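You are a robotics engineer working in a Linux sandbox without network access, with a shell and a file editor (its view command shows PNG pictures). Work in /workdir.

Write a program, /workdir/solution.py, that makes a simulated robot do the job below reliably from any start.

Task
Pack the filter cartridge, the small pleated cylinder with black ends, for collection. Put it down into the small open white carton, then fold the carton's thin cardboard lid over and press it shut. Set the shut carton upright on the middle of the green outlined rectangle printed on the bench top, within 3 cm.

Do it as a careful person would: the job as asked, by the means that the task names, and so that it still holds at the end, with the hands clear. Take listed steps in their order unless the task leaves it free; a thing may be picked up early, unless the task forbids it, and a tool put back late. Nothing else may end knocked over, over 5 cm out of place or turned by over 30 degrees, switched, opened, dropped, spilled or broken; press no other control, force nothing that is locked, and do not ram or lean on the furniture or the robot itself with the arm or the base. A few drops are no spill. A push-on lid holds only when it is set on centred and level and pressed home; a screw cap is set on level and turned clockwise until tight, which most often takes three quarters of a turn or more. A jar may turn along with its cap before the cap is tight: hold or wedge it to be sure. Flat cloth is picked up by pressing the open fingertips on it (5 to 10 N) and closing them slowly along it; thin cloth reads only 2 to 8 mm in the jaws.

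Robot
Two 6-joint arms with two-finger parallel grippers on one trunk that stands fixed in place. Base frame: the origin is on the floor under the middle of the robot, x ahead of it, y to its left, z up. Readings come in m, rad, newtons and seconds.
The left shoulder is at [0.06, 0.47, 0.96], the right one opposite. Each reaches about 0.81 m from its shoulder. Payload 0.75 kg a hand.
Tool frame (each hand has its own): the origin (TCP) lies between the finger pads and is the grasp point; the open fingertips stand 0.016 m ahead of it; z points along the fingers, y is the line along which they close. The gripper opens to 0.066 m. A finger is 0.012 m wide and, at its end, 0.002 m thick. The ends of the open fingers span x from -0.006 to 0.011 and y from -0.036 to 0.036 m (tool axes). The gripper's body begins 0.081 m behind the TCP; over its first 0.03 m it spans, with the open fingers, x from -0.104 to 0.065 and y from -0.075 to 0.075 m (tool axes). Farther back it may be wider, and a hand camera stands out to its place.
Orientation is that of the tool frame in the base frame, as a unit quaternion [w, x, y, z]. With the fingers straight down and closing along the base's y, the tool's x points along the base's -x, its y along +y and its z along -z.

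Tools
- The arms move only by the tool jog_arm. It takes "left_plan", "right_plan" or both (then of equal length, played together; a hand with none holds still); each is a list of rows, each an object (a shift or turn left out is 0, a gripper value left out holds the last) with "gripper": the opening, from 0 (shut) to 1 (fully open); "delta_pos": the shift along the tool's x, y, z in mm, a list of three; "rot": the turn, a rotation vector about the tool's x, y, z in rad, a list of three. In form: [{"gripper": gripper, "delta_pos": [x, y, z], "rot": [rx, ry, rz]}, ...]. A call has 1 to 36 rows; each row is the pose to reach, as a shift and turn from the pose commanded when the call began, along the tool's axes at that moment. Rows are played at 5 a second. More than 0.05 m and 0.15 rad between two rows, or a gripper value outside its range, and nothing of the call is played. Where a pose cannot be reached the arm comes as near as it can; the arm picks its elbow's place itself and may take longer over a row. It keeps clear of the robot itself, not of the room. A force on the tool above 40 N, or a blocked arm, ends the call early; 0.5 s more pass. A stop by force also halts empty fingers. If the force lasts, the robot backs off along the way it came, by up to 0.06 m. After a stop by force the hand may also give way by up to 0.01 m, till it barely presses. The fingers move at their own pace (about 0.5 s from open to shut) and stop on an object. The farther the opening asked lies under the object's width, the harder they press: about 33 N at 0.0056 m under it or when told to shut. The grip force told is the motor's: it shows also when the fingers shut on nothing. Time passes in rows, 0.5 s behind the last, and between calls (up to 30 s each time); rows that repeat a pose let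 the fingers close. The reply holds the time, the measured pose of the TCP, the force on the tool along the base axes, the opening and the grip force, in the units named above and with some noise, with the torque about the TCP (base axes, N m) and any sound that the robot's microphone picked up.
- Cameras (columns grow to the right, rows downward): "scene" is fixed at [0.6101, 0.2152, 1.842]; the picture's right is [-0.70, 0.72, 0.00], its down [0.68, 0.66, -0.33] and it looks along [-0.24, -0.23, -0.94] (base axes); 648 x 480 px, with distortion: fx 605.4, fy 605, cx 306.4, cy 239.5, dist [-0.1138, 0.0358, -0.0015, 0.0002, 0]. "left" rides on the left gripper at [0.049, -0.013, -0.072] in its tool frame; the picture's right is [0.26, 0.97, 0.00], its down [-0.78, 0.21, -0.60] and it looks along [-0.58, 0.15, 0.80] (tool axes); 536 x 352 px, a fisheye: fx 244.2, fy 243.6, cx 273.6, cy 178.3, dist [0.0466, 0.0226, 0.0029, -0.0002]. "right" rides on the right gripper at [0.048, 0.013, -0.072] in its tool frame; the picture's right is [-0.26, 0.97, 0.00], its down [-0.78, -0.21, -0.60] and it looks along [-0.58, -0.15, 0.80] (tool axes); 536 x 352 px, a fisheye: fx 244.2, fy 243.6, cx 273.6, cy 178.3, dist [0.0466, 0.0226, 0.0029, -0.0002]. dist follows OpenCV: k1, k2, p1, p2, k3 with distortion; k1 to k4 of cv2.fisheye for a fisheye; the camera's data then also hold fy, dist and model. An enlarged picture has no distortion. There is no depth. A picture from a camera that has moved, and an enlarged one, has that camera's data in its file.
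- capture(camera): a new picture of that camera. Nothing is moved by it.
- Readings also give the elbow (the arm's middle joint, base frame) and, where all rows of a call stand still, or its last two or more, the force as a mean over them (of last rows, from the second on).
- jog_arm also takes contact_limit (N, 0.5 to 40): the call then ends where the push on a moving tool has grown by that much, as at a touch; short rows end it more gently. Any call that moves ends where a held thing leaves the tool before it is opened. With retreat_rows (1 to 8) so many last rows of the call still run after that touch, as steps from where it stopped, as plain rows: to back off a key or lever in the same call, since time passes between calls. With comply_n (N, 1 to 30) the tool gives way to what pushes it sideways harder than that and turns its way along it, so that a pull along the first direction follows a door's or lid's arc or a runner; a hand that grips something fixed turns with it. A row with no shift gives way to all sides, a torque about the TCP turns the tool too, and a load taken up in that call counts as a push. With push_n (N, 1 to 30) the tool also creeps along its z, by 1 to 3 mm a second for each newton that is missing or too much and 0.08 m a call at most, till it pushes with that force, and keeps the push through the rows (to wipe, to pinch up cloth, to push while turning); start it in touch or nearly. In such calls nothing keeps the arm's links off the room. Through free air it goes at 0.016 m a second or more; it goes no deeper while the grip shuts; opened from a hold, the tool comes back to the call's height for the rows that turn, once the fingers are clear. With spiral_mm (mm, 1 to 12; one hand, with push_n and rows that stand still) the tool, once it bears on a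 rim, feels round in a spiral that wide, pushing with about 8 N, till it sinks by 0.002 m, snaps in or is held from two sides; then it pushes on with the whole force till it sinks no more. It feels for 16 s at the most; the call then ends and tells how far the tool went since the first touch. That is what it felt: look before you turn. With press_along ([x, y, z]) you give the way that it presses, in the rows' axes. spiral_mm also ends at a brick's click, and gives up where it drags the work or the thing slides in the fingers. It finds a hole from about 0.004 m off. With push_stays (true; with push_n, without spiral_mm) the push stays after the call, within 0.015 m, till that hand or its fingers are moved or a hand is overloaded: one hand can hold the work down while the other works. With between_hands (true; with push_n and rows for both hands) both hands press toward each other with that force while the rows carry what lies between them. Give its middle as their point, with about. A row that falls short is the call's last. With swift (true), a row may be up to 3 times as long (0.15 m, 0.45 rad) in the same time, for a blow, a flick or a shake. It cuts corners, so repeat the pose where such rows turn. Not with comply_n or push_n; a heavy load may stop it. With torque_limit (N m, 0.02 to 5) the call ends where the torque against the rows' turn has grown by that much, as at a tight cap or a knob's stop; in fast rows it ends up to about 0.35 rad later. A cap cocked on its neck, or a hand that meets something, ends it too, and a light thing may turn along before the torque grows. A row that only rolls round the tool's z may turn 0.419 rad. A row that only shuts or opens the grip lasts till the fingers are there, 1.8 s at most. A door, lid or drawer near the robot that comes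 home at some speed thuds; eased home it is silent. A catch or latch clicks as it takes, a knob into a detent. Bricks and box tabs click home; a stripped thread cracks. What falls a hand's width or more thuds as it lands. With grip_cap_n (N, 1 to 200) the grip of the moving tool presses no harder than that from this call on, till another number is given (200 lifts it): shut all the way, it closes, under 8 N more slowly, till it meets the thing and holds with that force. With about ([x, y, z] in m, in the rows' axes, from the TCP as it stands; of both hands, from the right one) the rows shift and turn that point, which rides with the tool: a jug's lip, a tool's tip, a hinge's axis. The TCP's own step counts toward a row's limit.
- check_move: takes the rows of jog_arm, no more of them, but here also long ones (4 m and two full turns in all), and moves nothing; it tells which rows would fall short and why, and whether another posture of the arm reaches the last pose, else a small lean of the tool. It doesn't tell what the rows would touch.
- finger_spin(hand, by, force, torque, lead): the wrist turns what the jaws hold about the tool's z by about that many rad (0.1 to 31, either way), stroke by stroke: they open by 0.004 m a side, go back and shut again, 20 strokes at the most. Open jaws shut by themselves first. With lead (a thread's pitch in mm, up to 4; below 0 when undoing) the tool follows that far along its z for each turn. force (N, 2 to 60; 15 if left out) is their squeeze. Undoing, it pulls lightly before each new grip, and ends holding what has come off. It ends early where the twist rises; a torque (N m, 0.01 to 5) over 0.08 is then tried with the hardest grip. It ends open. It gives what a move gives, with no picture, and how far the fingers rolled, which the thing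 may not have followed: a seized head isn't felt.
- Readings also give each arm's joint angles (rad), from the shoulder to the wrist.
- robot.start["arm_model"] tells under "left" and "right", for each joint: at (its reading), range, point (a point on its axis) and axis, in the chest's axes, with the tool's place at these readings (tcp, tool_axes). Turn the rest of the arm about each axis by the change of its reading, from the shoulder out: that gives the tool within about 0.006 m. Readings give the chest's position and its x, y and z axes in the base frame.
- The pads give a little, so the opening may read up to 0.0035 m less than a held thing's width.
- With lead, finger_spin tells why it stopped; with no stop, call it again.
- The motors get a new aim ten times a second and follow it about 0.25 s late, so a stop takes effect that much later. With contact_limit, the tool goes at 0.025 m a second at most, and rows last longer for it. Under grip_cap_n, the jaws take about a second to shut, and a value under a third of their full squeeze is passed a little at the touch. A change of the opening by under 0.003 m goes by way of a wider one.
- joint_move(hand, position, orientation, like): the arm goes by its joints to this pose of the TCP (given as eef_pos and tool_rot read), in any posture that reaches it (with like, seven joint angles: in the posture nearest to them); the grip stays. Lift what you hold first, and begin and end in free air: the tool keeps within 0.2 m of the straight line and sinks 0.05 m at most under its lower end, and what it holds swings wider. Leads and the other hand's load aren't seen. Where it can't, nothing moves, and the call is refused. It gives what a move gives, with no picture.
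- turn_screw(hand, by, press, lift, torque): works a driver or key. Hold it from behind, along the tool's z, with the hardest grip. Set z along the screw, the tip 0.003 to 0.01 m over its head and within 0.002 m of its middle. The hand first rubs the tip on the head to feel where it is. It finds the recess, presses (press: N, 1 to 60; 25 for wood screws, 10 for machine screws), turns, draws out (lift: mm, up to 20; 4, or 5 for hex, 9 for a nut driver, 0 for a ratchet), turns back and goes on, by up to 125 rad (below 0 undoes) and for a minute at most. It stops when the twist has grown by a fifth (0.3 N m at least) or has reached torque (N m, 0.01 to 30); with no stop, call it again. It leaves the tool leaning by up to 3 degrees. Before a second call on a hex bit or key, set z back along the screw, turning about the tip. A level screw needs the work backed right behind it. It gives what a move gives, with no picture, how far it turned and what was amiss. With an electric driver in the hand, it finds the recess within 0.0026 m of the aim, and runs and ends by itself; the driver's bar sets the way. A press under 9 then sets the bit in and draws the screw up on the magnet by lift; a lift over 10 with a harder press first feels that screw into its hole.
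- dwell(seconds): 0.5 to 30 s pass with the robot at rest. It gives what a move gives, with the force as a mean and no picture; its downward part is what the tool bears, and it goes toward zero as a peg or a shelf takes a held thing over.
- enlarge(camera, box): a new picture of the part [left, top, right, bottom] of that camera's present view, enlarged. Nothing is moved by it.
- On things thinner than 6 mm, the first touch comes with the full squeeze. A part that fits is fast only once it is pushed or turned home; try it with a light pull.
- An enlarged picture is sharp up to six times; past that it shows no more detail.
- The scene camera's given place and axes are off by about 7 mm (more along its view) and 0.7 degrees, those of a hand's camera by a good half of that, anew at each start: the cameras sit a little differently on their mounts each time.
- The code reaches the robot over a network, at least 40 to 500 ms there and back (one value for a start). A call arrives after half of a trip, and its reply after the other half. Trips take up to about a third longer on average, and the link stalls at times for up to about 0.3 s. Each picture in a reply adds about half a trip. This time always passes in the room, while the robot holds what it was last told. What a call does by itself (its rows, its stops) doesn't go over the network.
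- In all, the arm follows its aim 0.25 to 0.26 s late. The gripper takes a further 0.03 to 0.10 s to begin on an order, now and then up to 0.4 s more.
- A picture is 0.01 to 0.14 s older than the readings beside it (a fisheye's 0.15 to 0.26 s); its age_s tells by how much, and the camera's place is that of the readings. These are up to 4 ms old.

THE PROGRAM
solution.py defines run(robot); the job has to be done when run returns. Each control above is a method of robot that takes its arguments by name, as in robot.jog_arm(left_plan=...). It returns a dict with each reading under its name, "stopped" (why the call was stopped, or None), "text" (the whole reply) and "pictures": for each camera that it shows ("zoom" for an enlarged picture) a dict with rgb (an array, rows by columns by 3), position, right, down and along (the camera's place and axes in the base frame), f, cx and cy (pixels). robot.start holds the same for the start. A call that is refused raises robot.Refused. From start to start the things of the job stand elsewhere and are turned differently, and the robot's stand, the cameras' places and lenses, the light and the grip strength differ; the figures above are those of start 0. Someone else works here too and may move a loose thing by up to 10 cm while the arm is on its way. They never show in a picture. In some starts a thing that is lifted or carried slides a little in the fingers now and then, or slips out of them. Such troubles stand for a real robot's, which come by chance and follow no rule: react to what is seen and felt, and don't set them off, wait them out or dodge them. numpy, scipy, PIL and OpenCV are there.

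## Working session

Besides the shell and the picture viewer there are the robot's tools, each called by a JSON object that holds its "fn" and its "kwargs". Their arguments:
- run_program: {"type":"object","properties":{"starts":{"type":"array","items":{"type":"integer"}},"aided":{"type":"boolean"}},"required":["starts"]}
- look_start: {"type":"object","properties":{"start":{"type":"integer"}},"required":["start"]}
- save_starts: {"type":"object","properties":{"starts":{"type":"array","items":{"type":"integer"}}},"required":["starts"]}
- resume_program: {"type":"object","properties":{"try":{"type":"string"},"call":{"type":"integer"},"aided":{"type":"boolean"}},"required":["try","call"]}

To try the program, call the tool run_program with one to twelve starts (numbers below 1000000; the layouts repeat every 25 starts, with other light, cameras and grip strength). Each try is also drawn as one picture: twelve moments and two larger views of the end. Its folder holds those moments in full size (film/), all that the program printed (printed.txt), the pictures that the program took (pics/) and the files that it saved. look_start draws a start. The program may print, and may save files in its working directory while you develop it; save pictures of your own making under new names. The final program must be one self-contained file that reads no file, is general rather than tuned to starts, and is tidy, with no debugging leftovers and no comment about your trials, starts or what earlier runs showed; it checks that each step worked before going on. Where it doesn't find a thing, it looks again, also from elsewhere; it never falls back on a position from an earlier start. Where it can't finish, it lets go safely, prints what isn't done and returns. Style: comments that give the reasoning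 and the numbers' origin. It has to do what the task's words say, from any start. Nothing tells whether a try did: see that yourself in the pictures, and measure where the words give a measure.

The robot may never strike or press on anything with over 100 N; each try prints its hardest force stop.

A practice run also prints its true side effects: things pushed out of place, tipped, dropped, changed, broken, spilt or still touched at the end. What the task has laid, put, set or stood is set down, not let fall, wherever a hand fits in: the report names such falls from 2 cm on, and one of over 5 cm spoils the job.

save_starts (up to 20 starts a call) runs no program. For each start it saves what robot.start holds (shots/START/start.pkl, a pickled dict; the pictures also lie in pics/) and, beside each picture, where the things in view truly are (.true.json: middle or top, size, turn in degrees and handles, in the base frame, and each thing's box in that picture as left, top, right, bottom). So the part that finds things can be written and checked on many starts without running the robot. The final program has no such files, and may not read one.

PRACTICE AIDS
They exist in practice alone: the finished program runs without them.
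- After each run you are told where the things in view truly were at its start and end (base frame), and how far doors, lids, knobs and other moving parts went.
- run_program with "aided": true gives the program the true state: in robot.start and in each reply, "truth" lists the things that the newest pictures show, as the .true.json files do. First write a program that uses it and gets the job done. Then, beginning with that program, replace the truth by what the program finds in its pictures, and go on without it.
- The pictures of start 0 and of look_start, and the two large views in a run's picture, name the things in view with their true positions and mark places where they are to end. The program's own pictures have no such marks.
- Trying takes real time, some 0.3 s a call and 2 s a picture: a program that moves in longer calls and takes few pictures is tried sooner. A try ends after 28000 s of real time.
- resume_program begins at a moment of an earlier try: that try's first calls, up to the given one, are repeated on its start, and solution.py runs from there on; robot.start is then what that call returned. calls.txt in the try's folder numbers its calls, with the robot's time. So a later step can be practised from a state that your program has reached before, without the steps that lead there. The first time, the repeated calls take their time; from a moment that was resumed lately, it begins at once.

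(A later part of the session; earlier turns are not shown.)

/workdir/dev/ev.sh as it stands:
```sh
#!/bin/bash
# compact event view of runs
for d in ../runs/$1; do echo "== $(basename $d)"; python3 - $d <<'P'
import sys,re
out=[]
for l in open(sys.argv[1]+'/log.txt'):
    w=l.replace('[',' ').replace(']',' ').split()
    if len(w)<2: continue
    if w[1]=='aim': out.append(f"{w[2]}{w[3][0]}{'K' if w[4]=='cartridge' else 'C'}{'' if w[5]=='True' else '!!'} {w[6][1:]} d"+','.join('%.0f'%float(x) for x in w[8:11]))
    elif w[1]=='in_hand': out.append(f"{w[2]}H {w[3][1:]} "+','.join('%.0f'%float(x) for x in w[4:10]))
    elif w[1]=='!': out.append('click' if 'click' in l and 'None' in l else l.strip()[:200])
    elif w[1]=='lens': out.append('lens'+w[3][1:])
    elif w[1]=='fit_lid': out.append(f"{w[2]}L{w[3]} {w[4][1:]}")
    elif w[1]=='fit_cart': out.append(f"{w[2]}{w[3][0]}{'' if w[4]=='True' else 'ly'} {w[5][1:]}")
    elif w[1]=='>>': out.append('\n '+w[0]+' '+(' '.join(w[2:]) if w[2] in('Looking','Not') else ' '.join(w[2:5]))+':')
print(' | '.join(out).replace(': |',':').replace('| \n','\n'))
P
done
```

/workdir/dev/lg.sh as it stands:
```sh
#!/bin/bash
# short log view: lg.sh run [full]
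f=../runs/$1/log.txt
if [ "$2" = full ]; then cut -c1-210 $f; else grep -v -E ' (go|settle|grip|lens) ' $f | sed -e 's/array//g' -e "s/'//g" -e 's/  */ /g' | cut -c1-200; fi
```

{"fn": "run_program", "kwargs": {"starts": [0,3,20,12], "aided": true}}

```text
start 0: the program ran to its end; ended at 317 s after 210 calls; force stops 0; side effects: none; picture: runs/029_start0/film.png
truly, at the start (base frame, m): filter cartridge middle [0.499, 0.205, 0.955], turned 3.0 degrees; small white carton top [0.51, 0.08, 0.934], turned -58.0 degrees; small white carton lid middle [0.553, 0.106, 1.016], turned to 130.0 degrees (shut 0.0, open 150.0); small white carton middle [0.51, 0.08, 0.96], turned -58.0 degrees; green pick-up mark top [0.515, -0.115, 0.93], turned -90.0 degrees
truly, at the end (base frame, m): small white carton lid middle [0.519, -0.115, 0.992], turned to -0.0 degrees (shut 0.0, open 150.0); small white carton middle [0.517, -0.115, 0.96], turned 76.0 degrees
truly, parts that move: small white carton lid turns from 0 (shut) to 150 (open) degrees: 130 at the start, -0 to 130.2 on the way, -0 at the end; top right drawer slides from 0 (shut) to 380 (open) mm: 0 at the start, 0 to 0 on the way, 0 at the end; second right drawer slides from 0 (shut) to 380 (open) mm: 0 at the start, 0 to 0 on the way, 0 at the end
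{'kind': 'stop', 'widths': [0.036], 'range': (0.6, 1.0), 'at': 0.6871626855794402}
Moving the cartridge with the left hand.
Moving the carton with the left hand.
Moving the carton with the left hand.
Looking again: the left hand does not find the carton where it was.
Moving the carton with the right hand.
Putting the cartridge in with the left hand.
Looking again: made-up stop.
Putting the cartridge in with the left hand.
Folding the lid over.
Setting the carton on the rectangle.
Done: the shut carton stands 2 mm from the rectangle's middle.

start 3: the program ran to its end; ended at 237 s after 150 calls; force stops 0; side effects: none; picture: runs/029_start3/film.png
truly, at the start (base frame, m): filter cartridge middle [0.552, 0.32, 0.955], turned -120.0 degrees; small white carton top [0.517, 0.084, 0.934], turned 60.0 degrees; small white carton lid middle [0.473, 0.109, 1.016], turned to 130.0 degrees (shut 0.0, open 150.0); small white carton middle [0.517, 0.084, 0.96], turned 60.0 degrees; green pick-up mark top [0.415, -0.015, 0.93], turned -90.0 degrees; top right drawer middle [0.479, 0.155, 0.798], slid to 0.0 (shut 0.0, open 0.38); pass tray middle [0.685, 0.24, 0.955], turned -90.0 degrees; round dummy cheese middle [0.695, 0.285, 0.954], turned -90.0 degrees
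truly, at the end (base frame, m): small white carton top [0.418, -0.016, 0.934], turned 90.0 degrees; small white carton lid middle [0.42, -0.016, 0.992], turned to -0.0 degrees (shut 0.0, open 150.0); small white carton middle [0.418, -0.016, 0.96], turned 90.0 degrees; green pick-up mark top [0.415, -0.015, 0.93], turned -90.0 degrees; ash grey dummy cheese middle [0.655, 0.415, 0.947], turned -90.0 degrees
truly, parts that move: small white carton lid turns from 0 (shut) to 150 (open) degrees: 130 at the start, -0 to 130.2 on the way, -0 at the end; top right drawer slides from 0 (shut) to 380 (open) mm: 0 at the start, 0 to 0 on the way, 0 at the end; second right drawer slides from 0 (shut) to 380 (open) mm: 0 at the start, 0 to 0 on the way, 0 at the end; main switch turns from 0 (shut) to 90 (open) degrees: 90 at the start, 90 to 90 on the way, 90 at the end; cell lamp switch turns from 0 (shut) to 90 (open) degrees: 90 at the start, 90 to 90 on the way, 90 at the end
{'kind': 'stop', 'widths': [0.036], 'range': (0.6, 1.0), 'at': 0.9420624632862087}
Moving the carton with the right hand.
Putting the cartridge in with the left hand.
Looking again: made-up stop.
Putting the cartridge in with the left hand.
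Folding the lid over.
Setting the carton on the rectangle.
Done: the shut carton stands 3 mm from the rectangle's middle.

start 20: the program ran to its end; ended at 272 s after 157 calls; force stops 0; side effects: none; picture: runs/029_start20/film.png
truly, at the start (base frame, m): filter cartridge middle [0.398, 0.122, 0.955], turned -119.0 degrees; small white carton top [0.48, -0.01, 0.934], turned -130.0 degrees; small white carton lid middle [0.519, -0.042, 1.016], turned to 130.0 degrees (shut 0.0, open 150.0); small white carton middle [0.48, -0.01, 0.96], turned -130.0 degrees; green pick-up mark top [0.465, -0.165, 0.93], turned -90.0 degrees; pass tray middle [0.649, 0.09, 0.955], turned -90.0 degrees; round dummy cheese middle [0.659, 0.135, 0.954], turned -90.0 degrees; undersized dummy cheese middle [0.649, -0.11, 0.947], turned -90.0 degrees; reject tray middle [0.649, -0.15, 0.955], turned -90.0 degrees; ash grey dummy cheese middle [0.619, 0.265, 0.947], turned -90.0 degrees; top right drawer middle [0.529, 0.005, 0.798], slid to 0.0 (shut 0.0, open 0.38)
truly, at the end (base frame, m): small white carton top [0.467, -0.166, 0.934], turned 74.0 degrees; small white carton lid middle [0.468, -0.167, 0.992], turned to -0.0 degrees (shut 0.0, open 150.0); small white carton middle [0.467, -0.166, 0.96], turned 74.0 degrees; green pick-up mark top [0.465, -0.165, 0.93], turned -90.0 degrees; round dummy cheese middle [0.634, 0.54, 0.963], turned -90.0 degrees; tall white dummy cheese middle [0.609, 0.69, 0.959], turned -90.0 degrees; ash grey dummy cheese middle [0.619, 0.265, 0.947], turned -90.0 degrees; wire rack middle [0.684, 0.47, 0.936], turned -89.0 degrees
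truly, parts that move: small white carton lid turns from 0 (shut) to 150 (open) degrees: 130 at the start, -0 to 130.3 on the way, -0 at the end; top right drawer slides from 0 (shut) to 380 (open) mm: 0 at the start, 0 to 0 on the way, 0 at the end; second right drawer slides from 0 (shut) to 380 (open) mm: 0 at the start, 0 to 0 on the way, 0 at the end
{'kind': 'stop', 'widths': [0.036], 'range': (0.6, 1.0), 'at': 0.6871626855794402}
Moving the carton with the left hand.
Putting the cartridge in with the left hand.
Looking again: made-up stop.
Putting the cartridge in with the left hand.
Moving the carton with the left hand.
Folding the lid over.
Setting the carton on the rectangle.
Done: the shut carton stands 2 mm from the rectangle's middle.

start 12: the program ran to its end; ended at 214 s after 138 calls; force stops 0; side effects: none; picture: runs/029_start12/film.png
truly, at the start (base frame, m): filter cartridge middle [0.332, 0.166, 0.955], turned 41.0 degrees; small white carton top [0.49, 0.188, 0.934], turned -3.0 degrees; small white carton lid middle [0.493, 0.238, 1.016], turned to 130.0 degrees (shut 0.0, open 150.0); small white carton middle [0.49, 0.188, 0.96], turned -3.0 degrees; green pick-up mark top [0.415, -0.115, 0.93], turned -90.0 degrees; ash grey dummy cheese middle [0.62, 0.368, 0.947], turned -90.0 degrees; round dummy cheese middle [0.66, 0.238, 0.954], turned -90.0 degrees; pass tray middle [0.65, 0.193, 0.955], turned -90.0 degrees
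truly, at the end (base frame, m): small white carton top [0.418, -0.115, 0.934], turned 17.0 degrees; small white carton lid middle [0.418, -0.117, 0.992], turned to -0.0 degrees (shut 0.0, open 150.0); small white carton middle [0.418, -0.115, 0.96], turned 17.0 degrees; green pick-up mark top [0.415, -0.115, 0.93], turned -90.0 degrees; ash grey dummy cheese middle [0.62, 0.368, 0.947], turned -90.0 degrees; round dummy cheese middle [0.635, 0.643, 0.963], turned -90.0 degrees
truly, parts that move: small white carton lid turns from 0 (shut) to 150 (open) degrees: 130 at the start, -0 to 130.1 on the way, -0 at the end; top right drawer slides from 0 (shut) to 380 (open) mm: 0 at the start, 0 to 0 on the way, 0 at the end; second right drawer slides from 0 (shut) to 380 (open) mm: 0 at the start, 0 to 0 on the way, 0 at the end
{'kind': 'stop', 'widths': [0.036], 'range': (0.6, 1.0), 'at': 0.8794511598748924}
Moving the carton with the left hand.
Putting the cartridge in with the left hand.
Looking again: made-up stop.
Putting the cartridge in with the left hand.
Folding the lid over.
Setting the carton on the rectangle.
Done: the shut carton stands 3 mm from the rectangle's middle.
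```

```bash
cd /workdir/dev; ./ev.sh '029*'; grep -h "plan carton.*tilt\|SURVEY\|>> Look" ../runs/029_start{0,3,20,12}/log.txt | cut -c1-175; ./lg.sh 029_start3 full | sed -n '/Moving the carton/,/SURVEY/p' | cut -c1-150
```

```text
== 029_start0

 0.0 {'kind': 'stop', 'widths':: lens.74 | 0rC .88 d-8,13,3 | 1L130 .69 | 2b .76 
 14.4 Moving the cartridge: lens.69 | 3lK .64 d3,4,-4 | 4lK .60 d-0,1,1 | 5L130 .70 | 6b .75 
 54.8 Moving the carton: 7lC .58 d-0,5,-6 | 8lC .67 d-3,-3,0 | 9lC .67 d-0,-0,0 | 10L130 .67 | 11b .75 
 91.4 Moving the carton: 12lC .60 d3,3,4 | 13lC!! .26 d15,-5,-10 
 108.2 Looking again: the left hand does not find the carton where it was.: 14L15 .27 | 15L130 .66 | 16b .75 
 112.9 Moving the carton: 17rC .62 d-6,4,-5 | 18rC .61 d6,-8,-1 | 19rC .74 d1,0,-0 | 20L130 .58 | 21b .75 
 165.2 Putting the cartridge: 22lK .68 d2,2,-2 | 23lK .66 d-0,0,0 | 182.0   ! MISHAP stop 12 18 
 186.9 Looking again: made-up stop.: 24L130 .59 | 25b .76 
 203.2 Putting the cartridge: 26lK .68 d2,2,-2 | 27lK .69 d-0,1,1 | 28H .61 0,0,-1,-0,0,1 | 29lC .62 d-1,1,1 | 30H .57 0,-0,-0,-0,0,0 | 31lC .60 d-1,0,-0 | 32L130 .59 | 33i .64 
 250.6 Folding the lid: 34rC .64 d-2,5,7 | 35rC .68 d10,-6,2 | 36rC .69 d0,-0,0 | 37lC .54 d5,4,-3 | click | 38L0 .00 
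 301.6 Setting the carton: 39L0 .71 
 316.7 Done: the shut:
== 029_start12

 0.0 {'kind': 'stop', 'widths':: lens.69 | 0rC .85 d-2,1,2 | 1L130 .56 | 2b .59 
 12.4 Moving the carton: lens.65 | 3lC .58 d3,1,-4 | 4lC .50 d-0,1,-0 | 5L130 .53 | 6b .60 
 55.0 Putting the cartridge: 7lK .74 d2,3,-4 | 8lK .71 d1,1,1 | 72.9   ! MISHAP stop 18 21 
 79.9 Looking again: made-up stop.: 9L130 .53 | 10b .59 
 98.2 Putting the cartridge: 11lK .76 d2,3,-4 | 12lK .69 d1,1,1 | 13H .62 0,2,-1,0,0,0 | 14lC .66 d-0,-1,2 | 15H .63 0,2,-1,0,0,-0 | 16lC .65 d-0,-0,-0 | 17L130 .53 | 18i .54 
 147.4 Folding the lid: 19rC .59 d-7,1,-2 | 20rC .63 d4,-4,-2 | 21rC .68 d1,-1,-0 | 22lC .60 d-0,1,-4 | click | 23L0 .00 
 198.0 Setting the carton: 24L0 .68 
 213.3 Done: the shut:
== 029_start20

 0.0 {'kind': 'stop', 'widths':: lens.67 | 0rC .86 d3,-0,-2 | 1L130 .59 | 2b .61 
 15.7 Moving the carton: lens.68 | 3lC .66 d-3,-3,-1 | 4lC .63 d1,0,1 | 5L130 .51 | 6b .60 
 67.6 Putting the cartridge: 7lK .76 d-4,-3,-3 | 8lK .63 d0,0,1 | 89.4   ! MISHAP stop 11 16 
 93.4 Looking again: made-up stop.: 9L130 .51 | 10b .61 
 109.8 Putting the cartridge: 11lK .73 d-4,-2,-3 | 12lK .65 d-1,0,1 | 13H .50 -1,1,-1,0,-0,-0 | 14lC .66 d3,-4,1 | 15H .49 -1,1,-1,0,-0,0 | 16lC .66 d1,-0,-0 | 17L130 .54 | 18i .52 
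 161.6 Moving the carton: 19lC .66 d-2,-3,-7 | 20lC .58 d-2,-1,-1 | 21L130 .57 | 22i .51 
 204.3 Folding the lid: 23rC .70 d-1,-0,-1 | 24rC .69 d2,-1,1 | 25lC .58 d-6,5,-7 | click | 26L0 .00 
 256.7 Setting the carton: 27L0 .71 
 270.9 Done: the shut:
== 029_start3

 0.0 {'kind': 'stop', 'widths':: lens.68 | 0rC .78 d-6,8,-2 | 1L130 .58 | 2b .71 
 14.9 Moving the carton: 3rC .62 d-1,-2,-4 | 4rC .62 d-3,2,-0 | 5rC .65 d-0,-0,0 | 6L130 .59 | 7b .71 
 68.3 Putting the cartridge: lens.68 | 8lK .72 d-1,-6,-2 | 9lK .64 d-1,1,0 | 88.3   ! MISHAP stop 21 22 
 96.2 Looking again: made-up stop.: 10L130 .59 | 11b .71 
 116.3 Putting the cartridge: 12lK .73 d-1,-7,-0 | 13lK .60 d-0,2,1 | 14H .56 0,1,-1,-0,0,2 | 15lC .64 d-2,-3,-3 | 16H .58 0,1,-1,-0,0,1 | 17lC .65 d1,-1,1 | 18L130 .59 | 19i .61 
 167.1 Folding the lid: 20rC .60 d-1,-2,-9 | 21rC .60 d-4,-2,-1 | 22rC .63 d-0,0,0 | 23lC .52 d-15,-9,-4 | click | 24L0 .00 
 222.7 Setting the carton: 25L0 .67 
 235.9 Done: the shut:
 14.4 SURVEY carton [509.3  79.2] -58 130 cart [497.7 205.6] True packed False shut False mark [ 514.3 -115.5] {'tridge': ([0.499, 0.205, 0.955], 3.0, 0), 'on lid': 130.0, 'ca
 54.8 SURVEY carton [509.3  79.1] -58 130 cart [481.7 300.4] True packed False shut False mark [ 514.3 -115.5] {'tridge': ([0.483, 0.299, 0.955], 18.0, 0), 'on lid': 130.0, 'c
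 54.8 plan carton 18 3 0.0s ('left', 'w60', 'tilt 48', 'cost -1.0', 'to', array([500., 140.]), '30', 'n', 12, 'h 16')
 91.4 SURVEY carton [497.6 137.2] 28 130 cart [481.8 300.4] True packed False shut False mark [ 514.3 -115.5] {'tridge': ([0.483, 0.299, 0.955], 18.0, 0), 'on lid': 130.1, 'ca
 91.4 plan carton 13 2 0.0s ('left', 'w60', 'tilt 48', 'cost -1.0', 'to', array([500., 160.]), '45', 'n', 6, 'h 16')
108.2 >> Looking again: the left hand does not find the carton where it was.
112.9 SURVEY carton [538.6  51.5] 27 130 cart [481.7 300.4] True packed False shut False mark [ 514.3 -115.5] {'tridge': ([0.483, 0.299, 0.955], 18.0, 0), 'on lid': 130.1, 'ca
112.9 plan carton 2 3 0.0s ('right', 'w60', 'tilt 58', 'cost 0.4', 'to', array([500., 140.]), '75', 'n', 10, 'h 16')
165.2 SURVEY carton [496.  139.1] 75 130 cart [481.7 300.4] True packed False shut False mark [ 514.3 -115.5] {'tridge': ([0.483, 0.299, 0.955], 18.0, 0), 'on lid': 130.1, 'ca
186.9 >> Looking again: made-up stop.
203.2 SURVEY carton [496.  139.1] 75 130 cart [483.2 300.3] True packed False shut False mark [ 514.3 -115.5] {'tridge': ([0.484, 0.299, 0.955], 18.0, 0), 'on lid': 130.1, 'ca
250.6 SURVEY carton [496.4 139.1] 75 130 cart [497.3 139.6] True packed True shut False mark [ 514.3 -115.5] {'tridge': ([0.499, 0.139, 0.959], 1.0, 0), 'on lid': 130.1, 'cart
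301.6 plan carton 1 24 0.0s ('right', 'w60', 'tilt 58', 'cost 0.8', 'to', array([ 514.3, -115.5]), '75', 'n', 17, 'h 16')
316.7 SURVEY carton [ 515.8 -117.2] 76 0 cart [ 515.8 -117.2] True packed True shut True mark [ 514.3 -115.5] {'tridge': ([0.518, -0.115, 0.959], 3.0, 0), 'on lid': -0.0, 'car
 14.9 SURVEY carton [519.9  83.9] 60 130 cart [556.5 320. ] True packed False shut False mark [418.3 -15.3] {'tridge': ([0.552, 0.32, 0.955], -120.0, 0), 'on lid': 130.0, 'car
 14.9 plan carton 2 115 0.1s ('right', 'w60', 'tilt 48', 'cost -1.0', 'to', array([400., 100.]), '90', 'n', 11, 'h 16')
 68.3 SURVEY carton [400.9 100.2] 90 130 cart [556.6 320. ] True packed False shut False mark [418.3 -15.3] {'tridge': ([0.552, 0.32, 0.955], -120.0, 0), 'on lid': 130.1, 'car
 96.2 >> Looking again: made-up stop.
116.3 SURVEY carton [400.9 100.2] 90 130 cart [557.6 318.5] True packed False shut False mark [418.3 -15.3] {'tridge': ([0.553, 0.318, 0.955], -120.0, 0), 'on lid': 130.1, 'ca
167.1 SURVEY carton [399.9  99.4] 90 130 cart [398.8  99. ] True packed True shut False mark [418.3 -15.3] {'tridge': ([0.396, 0.1, 0.959], -120.0, 0), 'on lid': 130.1, 'carto
222.7 plan carton 1 24 0.0s ('right', 'w60', 'tilt 58', 'cost 0.4', 'to', array([418.3, -15.3]), '90', 'n', 10, 'h 16')
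235.9 SURVEY carton [420.7 -16.2] 89 0 cart [420.7 -16.2] True packed True shut True mark [418.3 -15.3] {'tridge': ([0.418, -0.015, 0.959], -120.0, 0), 'on lid': -0.0, 'carton
 15.7 SURVEY carton [480.5  -8.6] -129 130 cart [398.  121.7] True packed False shut False mark [ 466.3 -166.3] {'tridge': ([0.398, 0.122, 0.955], -119.0, 0), 'on lid': 130.0,
 15.7 plan carton 5 559 0.1s ('left', 'w2', 'tilt 30', 'cost 1.1', 'to', array([460., 260.]), '-105', 'n', 19, 'h 16')
 67.6 SURVEY carton [460.7 262.5] -105 130 cart [398.  121.9] True packed False shut False mark [ 466.3 -166.3] {'tridge': ([0.398, 0.122, 0.955], -119.0, 0), 'on lid': 130.1,
 93.4 >> Looking again: made-up stop.
109.8 SURVEY carton [460.8 262.3] -105 130 cart [395.5 122.5] True packed False shut False mark [ 466.3 -166.3] {'tridge': ([0.396, 0.123, 0.955], -118.0, 0), 'on lid': 130.1,
161.6 SURVEY carton [460.5 262.2] -105 130 cart [460.5 258.9] True packed True shut False mark [ 466.3 -166.3] {'tridge': ([0.461, 0.258, 0.959], -104.0, 0), 'on lid': 130.1, 
161.6 plan carton 39 122 0.1s ('left', 'w60', 'tilt 48', 'cost -0.8', 'to', array([460., -20.]), '90', 'n', 22, 'h 16')
204.3 SURVEY carton [456.9 -23.7] 90 130 cart [458.  -22.6] True packed True shut False mark [ 466.3 -166.3] {'tridge': ([0.457, -0.022, 0.959], 91.0, 0), 'on lid': 130.2, 'ca
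256.7 plan carton 1 24 0.0s ('right', 'w60', 'tilt 58', 'cost 0.4', 'to', array([ 466.3, -166.3]), '75', 'n', 12, 'h 16')
270.9 SURVEY carton [ 468.1 -166. ] 75 0 cart [ 468.1 -166. ] True packed True shut True mark [ 466.3 -166.3] {'tridge': ([0.468, -0.165, 0.959], 76.0, 0), 'on lid': -0.0, 'ca
 12.4 SURVEY carton [489.5 188.4] -3 130 cart [331.  165.4] True packed False shut False mark [ 414.  -117.1] {'tridge': ([0.332, 0.166, 0.955], 41.0, 0), 'on lid': 130.0, 'ca
 12.4 plan carton 39 17 0.1s ('left', 'w2', 'tilt 15', 'cost 0.3', 'to', array([480., 140.]), '30', 'n', 8, 'h 16')
 55.0 SURVEY carton [481.2 137.8] 30 130 cart [330.9 165.2] True packed False shut False mark [ 414.  -117.1] {'tridge': ([0.332, 0.166, 0.955], 41.0, 0), 'on lid': 130.0, 'ca
 79.9 >> Looking again: made-up stop.
 98.2 SURVEY carton [481.1 137.8] 30 130 cart [329.2 165.2] True packed False shut False mark [ 414.  -117.1] {'tridge': ([0.33, 0.166, 0.955], 42.0, 0), 'on lid': 130.0, 'car
147.4 SURVEY carton [481.3 137.6] 30 130 cart [482.1 136.6] True packed True shut False mark [ 414.  -117.1] {'tridge': ([0.482, 0.137, 0.959], 54.0, 0), 'on lid': 130.0, 'car
198.0 plan carton 1 24 0.0s ('right', 'w60', 'tilt 58', 'cost 0.8', 'to', array([ 414. , -117.1]), '15', 'n', 18, 'h 16')
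213.3 SURVEY carton [ 417.1 -117.9] 17 0 cart [ 417.1 -117.9] True packed True shut True mark [ 414.  -117.1] {'tridge': ([0.417, -0.115, 0.959], 41.0, 0), 'on lid': -0.0, 'ca
 14.9 >> Moving the carton with the right hand.
 34.9 aim 3 right carton True 0.62 d [-0.7 -1.8 -4.5] shift [ 2.5 -1.8  3. ] twist [1.  0.1 0.9]
 38.1 go right at [484.7  24.1 962.3] err [-0.8 -0.2 -3.4] F [2 1 5] op 65.9 
 42.1 settle right at [485.6  23.4 961.2] err [ 0.1 -0.9 -4.5] F [16 17 -1] op 65.9 
 43.2 aim 4 right carton True 0.62 d [-3.4  1.5 -0.2] shift [ 5.3 -3.1  3.1] twist [1.1 0.1 0.5]
 45.0 go right at [485.   24.1 961.4] err [-0.4 -0.2 -4.3] F [11 12 -2] op 65.9 
 47.5 settle right at [485.5  25.  965.1] err [ 0.1  0.7 -0.6] F [ 9 10 -4] op 65.9 
 48.7 aim 5 right carton True 0.65 d [-0.1 -0.1  0. ] shift [ 5.4 -2.9  3.2] twist [1.  0.1 0.5]
 51.4 go right at [500.1  52.3 965.4] err [-0.8  1.1  5.7] F [-16 -18  -2] op 65.9 
 52.7 settle right at [501.5  51.5 962.1] err [0.6 0.3 2.4] F [-15 -15  -1] op 65.9 
 54.4 grip right at [501.1  52.4 962.4] err [0.2 1.2 2.7] F [-3 -2  0] op 58.1 
 58.6 go right at [398.3  63.6 972.3] err [-1.2  0.3 -6.1] F [16 18 -2] op 58.1 
 60.0 settle right at [399.1  63.6 977.9] err [-0.4  0.3 -0.5] F [ 9  9 -3] op 58.1 
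 61.5 go right at [399.9  62.3 960.3] err [ 0.4 -1.   1.9] F [2 2 6] op 58.1 
 62.8 grip right at [400.   62.  959.6] err [ 0.5 -1.3  1.2] F [-4 -6 -2] op 65.9 
 64.3 go right at [398.8  31.8 962.3] err [-0.7 -0.5 -2.1] F [15 17  0] op 65.9 
 68.3 fit_lid 6 130 0.59
 68.3 fit_cart 7 bench True 0.71 1.00
 68.3 SURVEY carton [400.9 100.2] 90 130 cart [556.6 320. ] True packed False shut False mark [418.3 -15.3] {'tridge': ([0.552, 0.32, 0.955], -120.0, 
```

```bash
cd /workdir/dev; export OMP_NUM_THREADS=1 OPENBLAS_NUM_THREADS=1; cat build.sh; ./build.sh final; wc -l ../solution.py; awk 'length>120' ../solution.py | head; python -m py_compile ../solution.py && echo ok; grep -n -i -E "debug|truth|harness|trial|start[0-9]|open\(|pickle|imwrite|\.save|aided|earlier run|TODO" ../solution.py
```

```text
#!/bin/bash
cd /workdir/dev; cat p1_base.py p2_vision.py p3_scene.py p4_arm.py p5_plan.py p6_task.py > core.py
if [ "$1" = final ]; then cp core.py ../solution.py; else cat core.py p9_debug.py > ../solution.py; fi
1802 ../solution.py
ok
```

```bash
cd /workdir; sed -n 1,420p solution.py
```

```text
"""Pack the filter cartridge, shut the carton and set it on the green rectangle.

The program works in rounds.  Each round parks the hands, finds carton and
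cartridge in the scene camera and does the next step that is still missing, so a
thing that was moved or has slipped is simply met again in the next round:

  1. draw the open carton, by one wall, to a spot that both arms can reach;
  2. stand the cartridge in it;
  3. clamp the carton with the right hand (its crease is stiffer than its hold
     on the bench), fold the lid over and press it shut with the left;
  4. set it down on the middle of the rectangle.

Things are found by fitting their outlines to the edges in a picture.  The scene
camera is off by a centimetre or two, so it is first set right by a hand's look
at the rectangle; the arm readings are off by some degrees, so every grasp is
aimed with the hand's own camera.  Lengths are in metres; poses are 4x4 matrices
in the base frame.
"""
from contextlib import suppress
from functools import lru_cache, partial

import cv2
import numpy as np
from scipy.spatial.transform import Rotation

# ------------------------------------------------------------------ the things
# Sizes were measured on the parts themselves.
BENCH_Z = 0.93
MARK_SIZE, MARK_LINE = (0.213, 0.164), 0.004    # the rectangle's outer size and its line's width
WORK_X, WORK_Y = (0.2, 0.68), (-0.44, 0.44)     # the stretch that the arms can reach
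# Carton frame: origin under its middle, x along it, y toward the hinge.
BOX_X, BOX_Y, BOX_H = 0.045, 0.030, 0.061       # half length, half width, height
WALL, FLOOR = 0.0022, 0.004
LID_LEN, TAB_AT, TAB_DEEP = 0.060, 0.0575, 0.0105
LID_OPEN = 130                                  # degrees: where the crease holds the open lid
# Cartridge frame: origin in the middle of its body, z toward the spigot.
CART_R, CART_HALF, CAP = 0.018, 0.0225, 0.004
SPIGOT_R, SPIGOT_H = 0.007, 0.006

# ------------------------------------------------------------------- the robot
HANDS = ("left", "right")
MAX_OPENING = 0.066
TIP = 0.016                                     # fingertips ahead of the TCP
CAMERA = (0.049, 0, -0.072)                     # in the tool frame, midway between the two hands' places
# Link vectors, from robot.start["arm_model"]; the left arm mirrors the right.
SHOULDER = {"left": np.array([0.06, 0.47, 0.96]), "right": np.array([0.06, -0.47, 0.96])}
MIRROR = {"left": np.array([-1.0, 1, 1, -1, 1, -1]), "right": np.ones(6)}
UPPER_ARM, FOREARM, WRIST_TO_TCP = np.array([0.05955, 0.0, 0.3]), 0.3, 0.1998
MAX_SPAN = 0.585                                # shoulder to wrist; 0.02 is left for aiming
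JOINT_LOW = np.array([-3.054, -1.815, 0.035, -3.054, -1.833, -3.054])
JOINT_HIGH = np.array([3.054, 1.222, 3.107, 3.054, 2.199, 3.054])

UP = np.array([0.0, 0.0, 1.0])
rad = np.radians


class Retry(Exception):
    """A step did not work out; the next round looks again and goes on from there."""


# -------------------------------------------------------------------- geometry
def rot_x(a):
    c, s = np.cos(a), np.sin(a)
    return np.array([[1, 0, 0], [0, c, -s], [0, s, c]])


def rot_y(a):
    c, s = np.cos(a), np.sin(a)
    return np.array([[c, 0, s], [0, 1, 0], [-s, 0, c]])


def rot_z(a):
    c, s = np.cos(a), np.sin(a)
    return np.array([[c, -s, 0], [s, c, 0], [0, 0, 1]])


def rot_of(vector):
    return cv2.Rodrigues(np.asarray(vector, float))[0]


def vector_of(rotation):
    return Rotation.from_matrix(rotation).as_rotvec()


def pose(rotation, position):
    T = np.eye(4)
    T[:3, :3], T[:3, 3] = rotation, position
    return T


def inverse(T):
    return pose(T[:3, :3].T, -T[:3, :3].T @ T[:3, 3])


def apply(T, points):
    return np.asarray(points) @ T[:3, :3].T + T[:3, 3]


def shifted(T, shift):
    return pose(T[:3, :3], T[:3, 3] + shift)


def blend(A, B, share):
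    turn = share * vector_of(A[:3, :3].T @ B[:3, :3])
    return pose(A[:3, :3] @ rot_of(turn), A[:3, 3] + share * (B[:3, 3] - A[:3, 3]))


def between(poses, step, turn):
    """A chain of poses filled in with steps of at most this shift and turn, less the first."""
    chain = []
    for A, B in zip(poses[:-1], poses[1:]):
        distance, angle = gap(A, B)
        count = max(1, int(np.ceil(max(distance / step, angle / turn))))
        chain += [blend(A, B, (i + 1) / count) for i in range(count)]
    return np.array(chain)


def gap(A, B):
    """Distance and angle between two poses."""
    cosine = (np.trace(A[:3, :3].T @ B[:3, :3]) - 1) / 2
    return np.linalg.norm(A[:3, 3] - B[:3, 3]), np.arccos(np.clip(cosine, -1, 1))


def wrap(angle):
    return (angle + np.pi) % (2 * np.pi) - np.pi


def bearing(vector):
    return np.arctan2(vector[1], vector[0])


def unit(vector):
    return vector / (np.linalg.norm(vector, axis=-1, keepdims=True) + 1e-12)


def lean(T):
    """Angle between a thing's own z and the vertical."""
    return np.arccos(np.clip(T[2, 2], -1, 1))


def carton_at(xy, yaw):
    return pose(rot_z(yaw), [xy[0], xy[1], BENCH_Z])


def standing_at(xy, floor=BENCH_Z):
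    return pose(np.eye(3), [xy[0], xy[1], floor + CART_HALF])


def lying_at(xy, spigot_bearing, floor=BENCH_Z):
    return pose(rot_z(spigot_bearing) @ rot_y(np.pi / 2), [xy[0], xy[1], floor + CART_R])


def tool_axes(heading, tilt):
    """Fingers down, then tilted to point toward heading; the camera trails behind."""
    return rot_z(heading) @ rot_y(np.pi - tilt)


def tips_at(axes, point):
    """The tool pose that has the middle of the fingertips at this point."""
    return pose(axes, np.asarray(point) - TIP * axes[:, 2])


def ring(radius, z, count=16):
    angles = np.linspace(0, 2 * np.pi, count, endpoint=False)
    return np.c_[radius * np.cos(angles), radius * np.sin(angles), np.full(count, z)]


def box_points(low, high, spacing=1.0):
    """A lattice that fills a box; with the default spacing, just its corners."""
    axes = [np.linspace(a, b, int(np.ceil((b - a) / spacing)) + 1) for a, b in zip(low, high)]
    return np.stack(np.meshgrid(*axes), -1).reshape(-1, 3)


def box_distance(points, low, high):
    return np.maximum(low - points, points - high).max(axis=-1)


# ---------------------------------------------------------------------- shapes
def lid_frame(lid):
    """The lid, open by so many degrees: origin on the hinge, -y to the free edge, z outward."""
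    return pose(rot_x(-rad(lid)), [0, BOX_Y + 0.0005, BOX_H + 0.001])


def carton_boxes(lid):
    """Floor, walls, lid and tab as (pose in the carton frame, half sizes)."""
    level, w, h = np.eye(3), WALL / 2, BOX_H / 2
    boxes = [(pose(level, [0, 0, FLOOR / 2]), (BOX_X, BOX_Y, FLOOR / 2))]
    for side in (-1, 1):
        boxes.append((pose(level, [side * (BOX_X - w), 0, h]), (w, BOX_Y, h)))
        boxes.append((pose(level, [0, side * (BOX_Y - w), h]), (BOX_X, w, h)))
    if lid is not None:
        hinge = lid_frame(lid)
        boxes.append((hinge @ pose(level, [0, -LID_LEN / 2, 0]), (BOX_X, LID_LEN / 2, 0.001)))
        boxes.append((hinge @ pose(level, [0, -TAB_AT, -TAB_DEEP / 2]), (0.036, 0.0007, TAB_DEEP / 2)))
    return [(frame, np.array(half)) for frame, half in boxes]


# A finger is a wedge.  Its cross-sections in the tool frame: z, x from, x to, thickness.
FINGER = np.array([(-0.081, -0.02, 0.022, 0.042), (-0.056, -0.029, 0.031, 0.035),
                   (-0.039, -0.024, 0.028, 0.027), (-0.004, -0.009, 0.014, 0.011),
                   (TIP, -0.002, 0.009, 0.003)])
# The rest of the hand, as boxes in the tool frame: finger rail, wrist, the bracket
# that stands out along -x and the hand camera on its stalk along +x.
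HAND_BOXES = np.array([[(-0.025, -0.075, -0.111), (0.025, 0.075, -0.081)],
                       [(-0.035, -0.035, -0.22), (0.035, 0.035, -0.111)],
                       [(-0.104, -0.028, -0.14), (-0.035, 0.028, -0.085)],
                       [(0.03, -0.026, -0.1), (0.067, 0.026, -0.068)]])
BODY_POINTS = np.vstack([box_points(low, high, 0.03) for low, high in HAND_BOXES])


def finger_corners(side, opening, sections=FINGER):
    return np.array([[x, side * (opening / 2 + y), z]
                     for z, x0, x1, thick in sections for x in (x0, x1) for y in (0, thick)])


def hand_points(opening):
    return np.vstack([BODY_POINTS, finger_corners(-1, opening), finger_corners(1, opening)])


def distance_to_hand(points, opening):
    """How far points, given in the tool frame, are from the hand; below 0 inside it."""
    x, y, z = np.moveaxis(points, -1, 0)
    x0, x1, thick = (np.interp(z, FINGER[:, 0], column) for column in FINGER.T[1:])
    y = np.abs(y) - opening / 2
    fingers = np.max([x0 - x, x - x1, -y, y - thick, z - TIP, FINGER[0, 0] - z], axis=0)
    return np.min([fingers] + [box_distance(points, *box) for box in HAND_BOXES], axis=0)


# ------------------------------------------------------------------ kinematics
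def forward(hand, q):
    waist = rot_z(q[0])
    forearm = waist @ rot_y(q[1] + q[2])
    axes = forearm @ rot_z(q[3]) @ rot_y(q[4]) @ rot_z(q[5])
    return pose(axes, SHOULDER[hand] + waist @ rot_y(q[1]) @ UPPER_ARM
                + FOREARM * forearm[:, 2] + WRIST_TO_TCP * axes[:, 2])


def wrist_of(hand, T):
    return T[..., :3, 3] - WRIST_TO_TCP * T[..., :3, 2] - SHOULDER[hand]


def joints_for(hand, T):
    """Joint angles for one pose or many, elbow up; beyond its reach the arm is stretched."""
    x, y, z = np.moveaxis(wrist_of(hand, T), -1, 0)
    upper, crook = np.linalg.norm(UPPER_ARM), np.arctan2(UPPER_ARM[0], UPPER_ARM[2])
    span = np.clip(np.sqrt(x * x + y * y + z * z), 0.1, upper + FOREARM - 0.002)
    waist = np.arctan2(y, x)
    rise = np.arctan2(np.hypot(x, y), z) - np.arccos((upper ** 2 + span ** 2 - FOREARM ** 2) / (2 * upper * span))
    bend = np.arccos((span ** 2 - upper ** 2 - FOREARM ** 2) / (2 * upper * FOREARM))
    back = Rotation.from_euler("ZY", np.stack([waist, rise + bend], -1).reshape(-1, 2)).inv().as_matrix()
    rest = back.reshape(T[..., :3, :3].shape) @ T[..., :3, :3]
    return np.stack([waist, rise - crook, bend + crook, np.arctan2(rest[..., 1, 2], rest[..., 0, 2]),
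                     np.arccos(np.clip(rest[..., 2, 2], -1, 1)),
                     np.arctan2(rest[..., 2, 1], -rest[..., 2, 0])], -1)


def strain(hand, T):
    """0 for poses that suit the arm, more near its limits, infinite beyond them.

    The limits: a nearly straight arm, a nearly straight wrist and the joints' ends."""
    q = joints_for(hand, T)
    room = np.stack([(MAX_SPAN - np.linalg.norm(wrist_of(hand, T), axis=-1)) / 0.04,
                     (q[..., 4] - 0.22) / 0.25,
                     (np.minimum(q - JOINT_LOW, JOINT_HIGH - q).min(axis=-1) - 0.1) / 0.3])
    return np.where(room.min(axis=0) < 0, np.inf, np.sum(np.maximum(1 - room, 0) ** 2, axis=0))


def drawn_in(hand, T):
    """The pose, moved level toward the shoulder as far as it takes to be in easy reach."""
    wrist = wrist_of(hand, T)
    excess = np.hypot(*wrist[:2]) - np.sqrt(max((MAX_SPAN - 0.005) ** 2 - wrist[2] ** 2, 0.01))
    return shifted(T, -max(excess, 0) * unit(wrist * [1, 1, 0]))


def raised(q):
    """The arm swung up about its shoulder, which lifts the hand by some 0.12 m."""
    return q - [0, 0.22, 0, 0, 0, 0]


# -------------------------------------------------------------------- pictures
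def bench_grid(cell):
    x, y = np.meshgrid(np.arange(*WORK_X, cell), np.arange(*WORK_Y, cell), indexing="ij")
    return np.dstack([x, y, np.full(x.shape, BENCH_Z)])


class Picture:
    """A picture with its camera model.  correction moves the camera's given place."""

    def __init__(self, data, correction=np.eye(4)):
        self.rgb = data["rgb"].astype(np.float32)
        self.focal = np.array([data["f"], data.get("fy", data["f"])])
        self.centre = np.array([data["cx"], data["cy"]])
        self.model, self.dist = data.get("model"), data.get("dist")
        u, _, v = np.linalg.svd(np.array([data["right"], data["down"], data["along"]]).T)
        self.axes, self.eye = correction[:3, :3] @ u @ v, apply(correction, data["position"])
        self.size = np.array(self.rgb.shape[1::-1])
        self.blocked = np.zeros(self.rgb.shape[:2], np.uint8)
        self.edges = edge_map(self.rgb)
        # Colours are judged against the bench's, so light and colour cast drop out.
        shade = self.rgb / self.bench_colour()
        self.level = shade.mean(axis=2)
        self.tint = np.ptp(shade, axis=2) / (self.level + 0.1)

    def bench_colour(self):
        pixels = self.project(bench_grid(0.005))
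        shown = self.shows(pixels)
        colours = self.sample(self.rgb, pixels)[shown] if shown.sum() > 50 else self.rgb.reshape(-1, 3)
        grey = colours.mean(axis=1)
        return np.median(colours[grey >= np.percentile(grey, 65)], axis=0) + 1

    def project(self, points):
        p = (np.asarray(points, float) - self.eye) @ self.axes
        if self.model == "fisheye":
            off_axis = np.hypot(p[..., 0], p[..., 1]) + 1e-12
            angle = np.arctan2(off_axis, p[..., 2])
            bent = angle * np.polyval([*self.dist[::-1], 1], angle ** 2)
            flat = p[..., :2] * (bent / off_axis)[..., None]
        else:
            flat = p[..., :2] / np.maximum(p[..., 2:], 1e-3)
            if self.model == "radial":
                k1, k2, p1, p2, k3 = self.dist
                x, y = flat[..., 0], flat[..., 1]
                r2 = x * x + y * y
                gain = np.polyval([k3, k2, k1, 1], np.minimum(r2, 1.0))
                flat = np.stack([x * gain + 2 * p1 * x * y + p2 * (r2 + 2 * x * x),
                                 y * gain + 2 * p2 * x * y + p1 * (r2 + 2 * y * y)], -1)
        return flat * self.focal + self.centre

    def sample(self, image, pixels):
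        """Bilinear look-up of an (n, m, 2) array of pixels; zero outside the picture."""
        return cv2.remap(image, np.clip(pixels, -9, 9999).astype(np.float32), None, cv2.INTER_LINEAR)

    def shows(self, pixels):
        """Which pixels lie in the picture and are not left out."""
        inside = np.all((pixels > 1) & (pixels < self.size - 2), axis=-1)
        column, row = np.moveaxis(np.clip(pixels, 0, self.size - 1).astype(int), -1, 0)
        return inside & (self.blocked[row, column] == 0)

    def block(self, bodies):
        """Leave out what these convex bodies hide, and 0.002 m around it."""
        for corners in bodies:
            margin = round(0.002 / self.pixel_size(corners.mean(axis=0)))
            corners = corners[(corners - self.eye) @ self.axes[:, 2] > 0.005]
            if len(corners) >= 3:
                hull = cv2.convexHull(np.clip(self.project(corners), -9000, 9000).round().astype(np.int32))
                cv2.fillConvexPoly(self.blocked, hull, 1)
                cv2.polylines(self.blocked, [hull], True, 1, 2 * margin + 1)
        self.edges[self.blocked > 0] = 0

    def read(self, image, points):
        """An image's values at those of the points that are in view."""
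        pixels = self.project(points)
        return self.sample(image, pixels[None])[0][self.shows(pixels)]

    def keep_only(self, corners):
        """Leave out all but what shows through this convex window."""
        window = np.zeros_like(self.blocked)
        cv2.fillConvexPoly(window, cv2.convexHull(self.project(corners).astype(np.int32)), 1)
        self.blocked[window == 0] = 1
        self.edges[window == 0] = 0

    def pixel_size(self, point):
        return np.linalg.norm(np.asarray(point) - self.eye) / self.focal[0]


class View:
    """What one camera shows at present: the whole picture, and enlargements on request."""

    def __init__(self, robot, camera, correction=np.eye(4)):
        self.robot, self.camera, self.correction, self.ignored = robot, camera, correction, []
        self.whole = Picture(robot.capture(camera=camera)["pictures"][camera], correction)

    def ignore(self, bodies):
        """Convex bodies, given by their corners, that are known to stand in the way."""
        self.ignored += bodies
        self.whole.block(bodies)
        return self

    def close_up(self, points, margin):
        """Enlarged, and exposed afresh, around these points with a margin in metres."""
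        pixels = self.whole.project(points)
        margin = margin / self.whole.pixel_size(points.mean(axis=0))
        low = np.clip(pixels.min(axis=0) - margin, 0, self.whole.size - 40)
        high = np.clip(pixels.max(axis=0) + margin, low + 40, self.whole.size)
        reply = self.robot.enlarge(camera=self.camera, box=[int(v) for v in (*low, *high)])
        picture = Picture(reply["pictures"]["zoom"], self.correction)
        picture.block(self.ignored)
        return picture


def edge_map(rgb):
    """Edges as doubled-angle vectors of length 0 to 1.

    White card on a white bench differs by a few grey levels only, so each edge is
    scaled by its own surroundings: a faint sharp edge counts about as much as a
    bold one, a soft shadow does not."""
    smooth = cv2.GaussianBlur(rgb, (0, 0), 0.9)
    gx = cv2.Sobel(smooth, cv2.CV_32F, 1, 0, scale=0.125)
    gy = cv2.Sobel(smooth, cv2.CV_32F, 0, 1, scale=0.125)
    xx, yy, xy = (gx * gx).mean(2), (gy * gy).mean(2), (gx * gy).mean(2)
    strength = np.sqrt(xx + yy)
    around = cv2.GaussianBlur(strength, (0, 0), 3.0)
    peak = cv2.dilate(strength, np.ones((5, 5), np.uint8))
    grain = 1.5 * np.percentile(strength, 40) + 0.2
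    weight = np.maximum(strength - 0.6 * around, 0) / (np.maximum(peak - 0.6 * around, 0) + grain)
    return np.dstack([xx - yy, 2 * xy]) * (weight / (xx + yy + 1e-6))[..., None]


# ------------------------------------------------- outlines and how they are fitted
def along_lines(lines, spacing):
    points, tangents = [], []
    for a, b in np.asarray(lines, float):
        count = max(2, int(np.linalg.norm(b - a) / spacing))
        points.append(a + np.outer((np.arange(count) + 0.5) / count, b - a))
        tangents.append(np.tile(unit(b - a), (count, 1)))
    return np.vstack(points), np.vstack(tangents)


def rectangle(x, y, z):
    corners = [(x, y, z), (-x, y, z), (-x, -y, z), (x, -y, z)]
```

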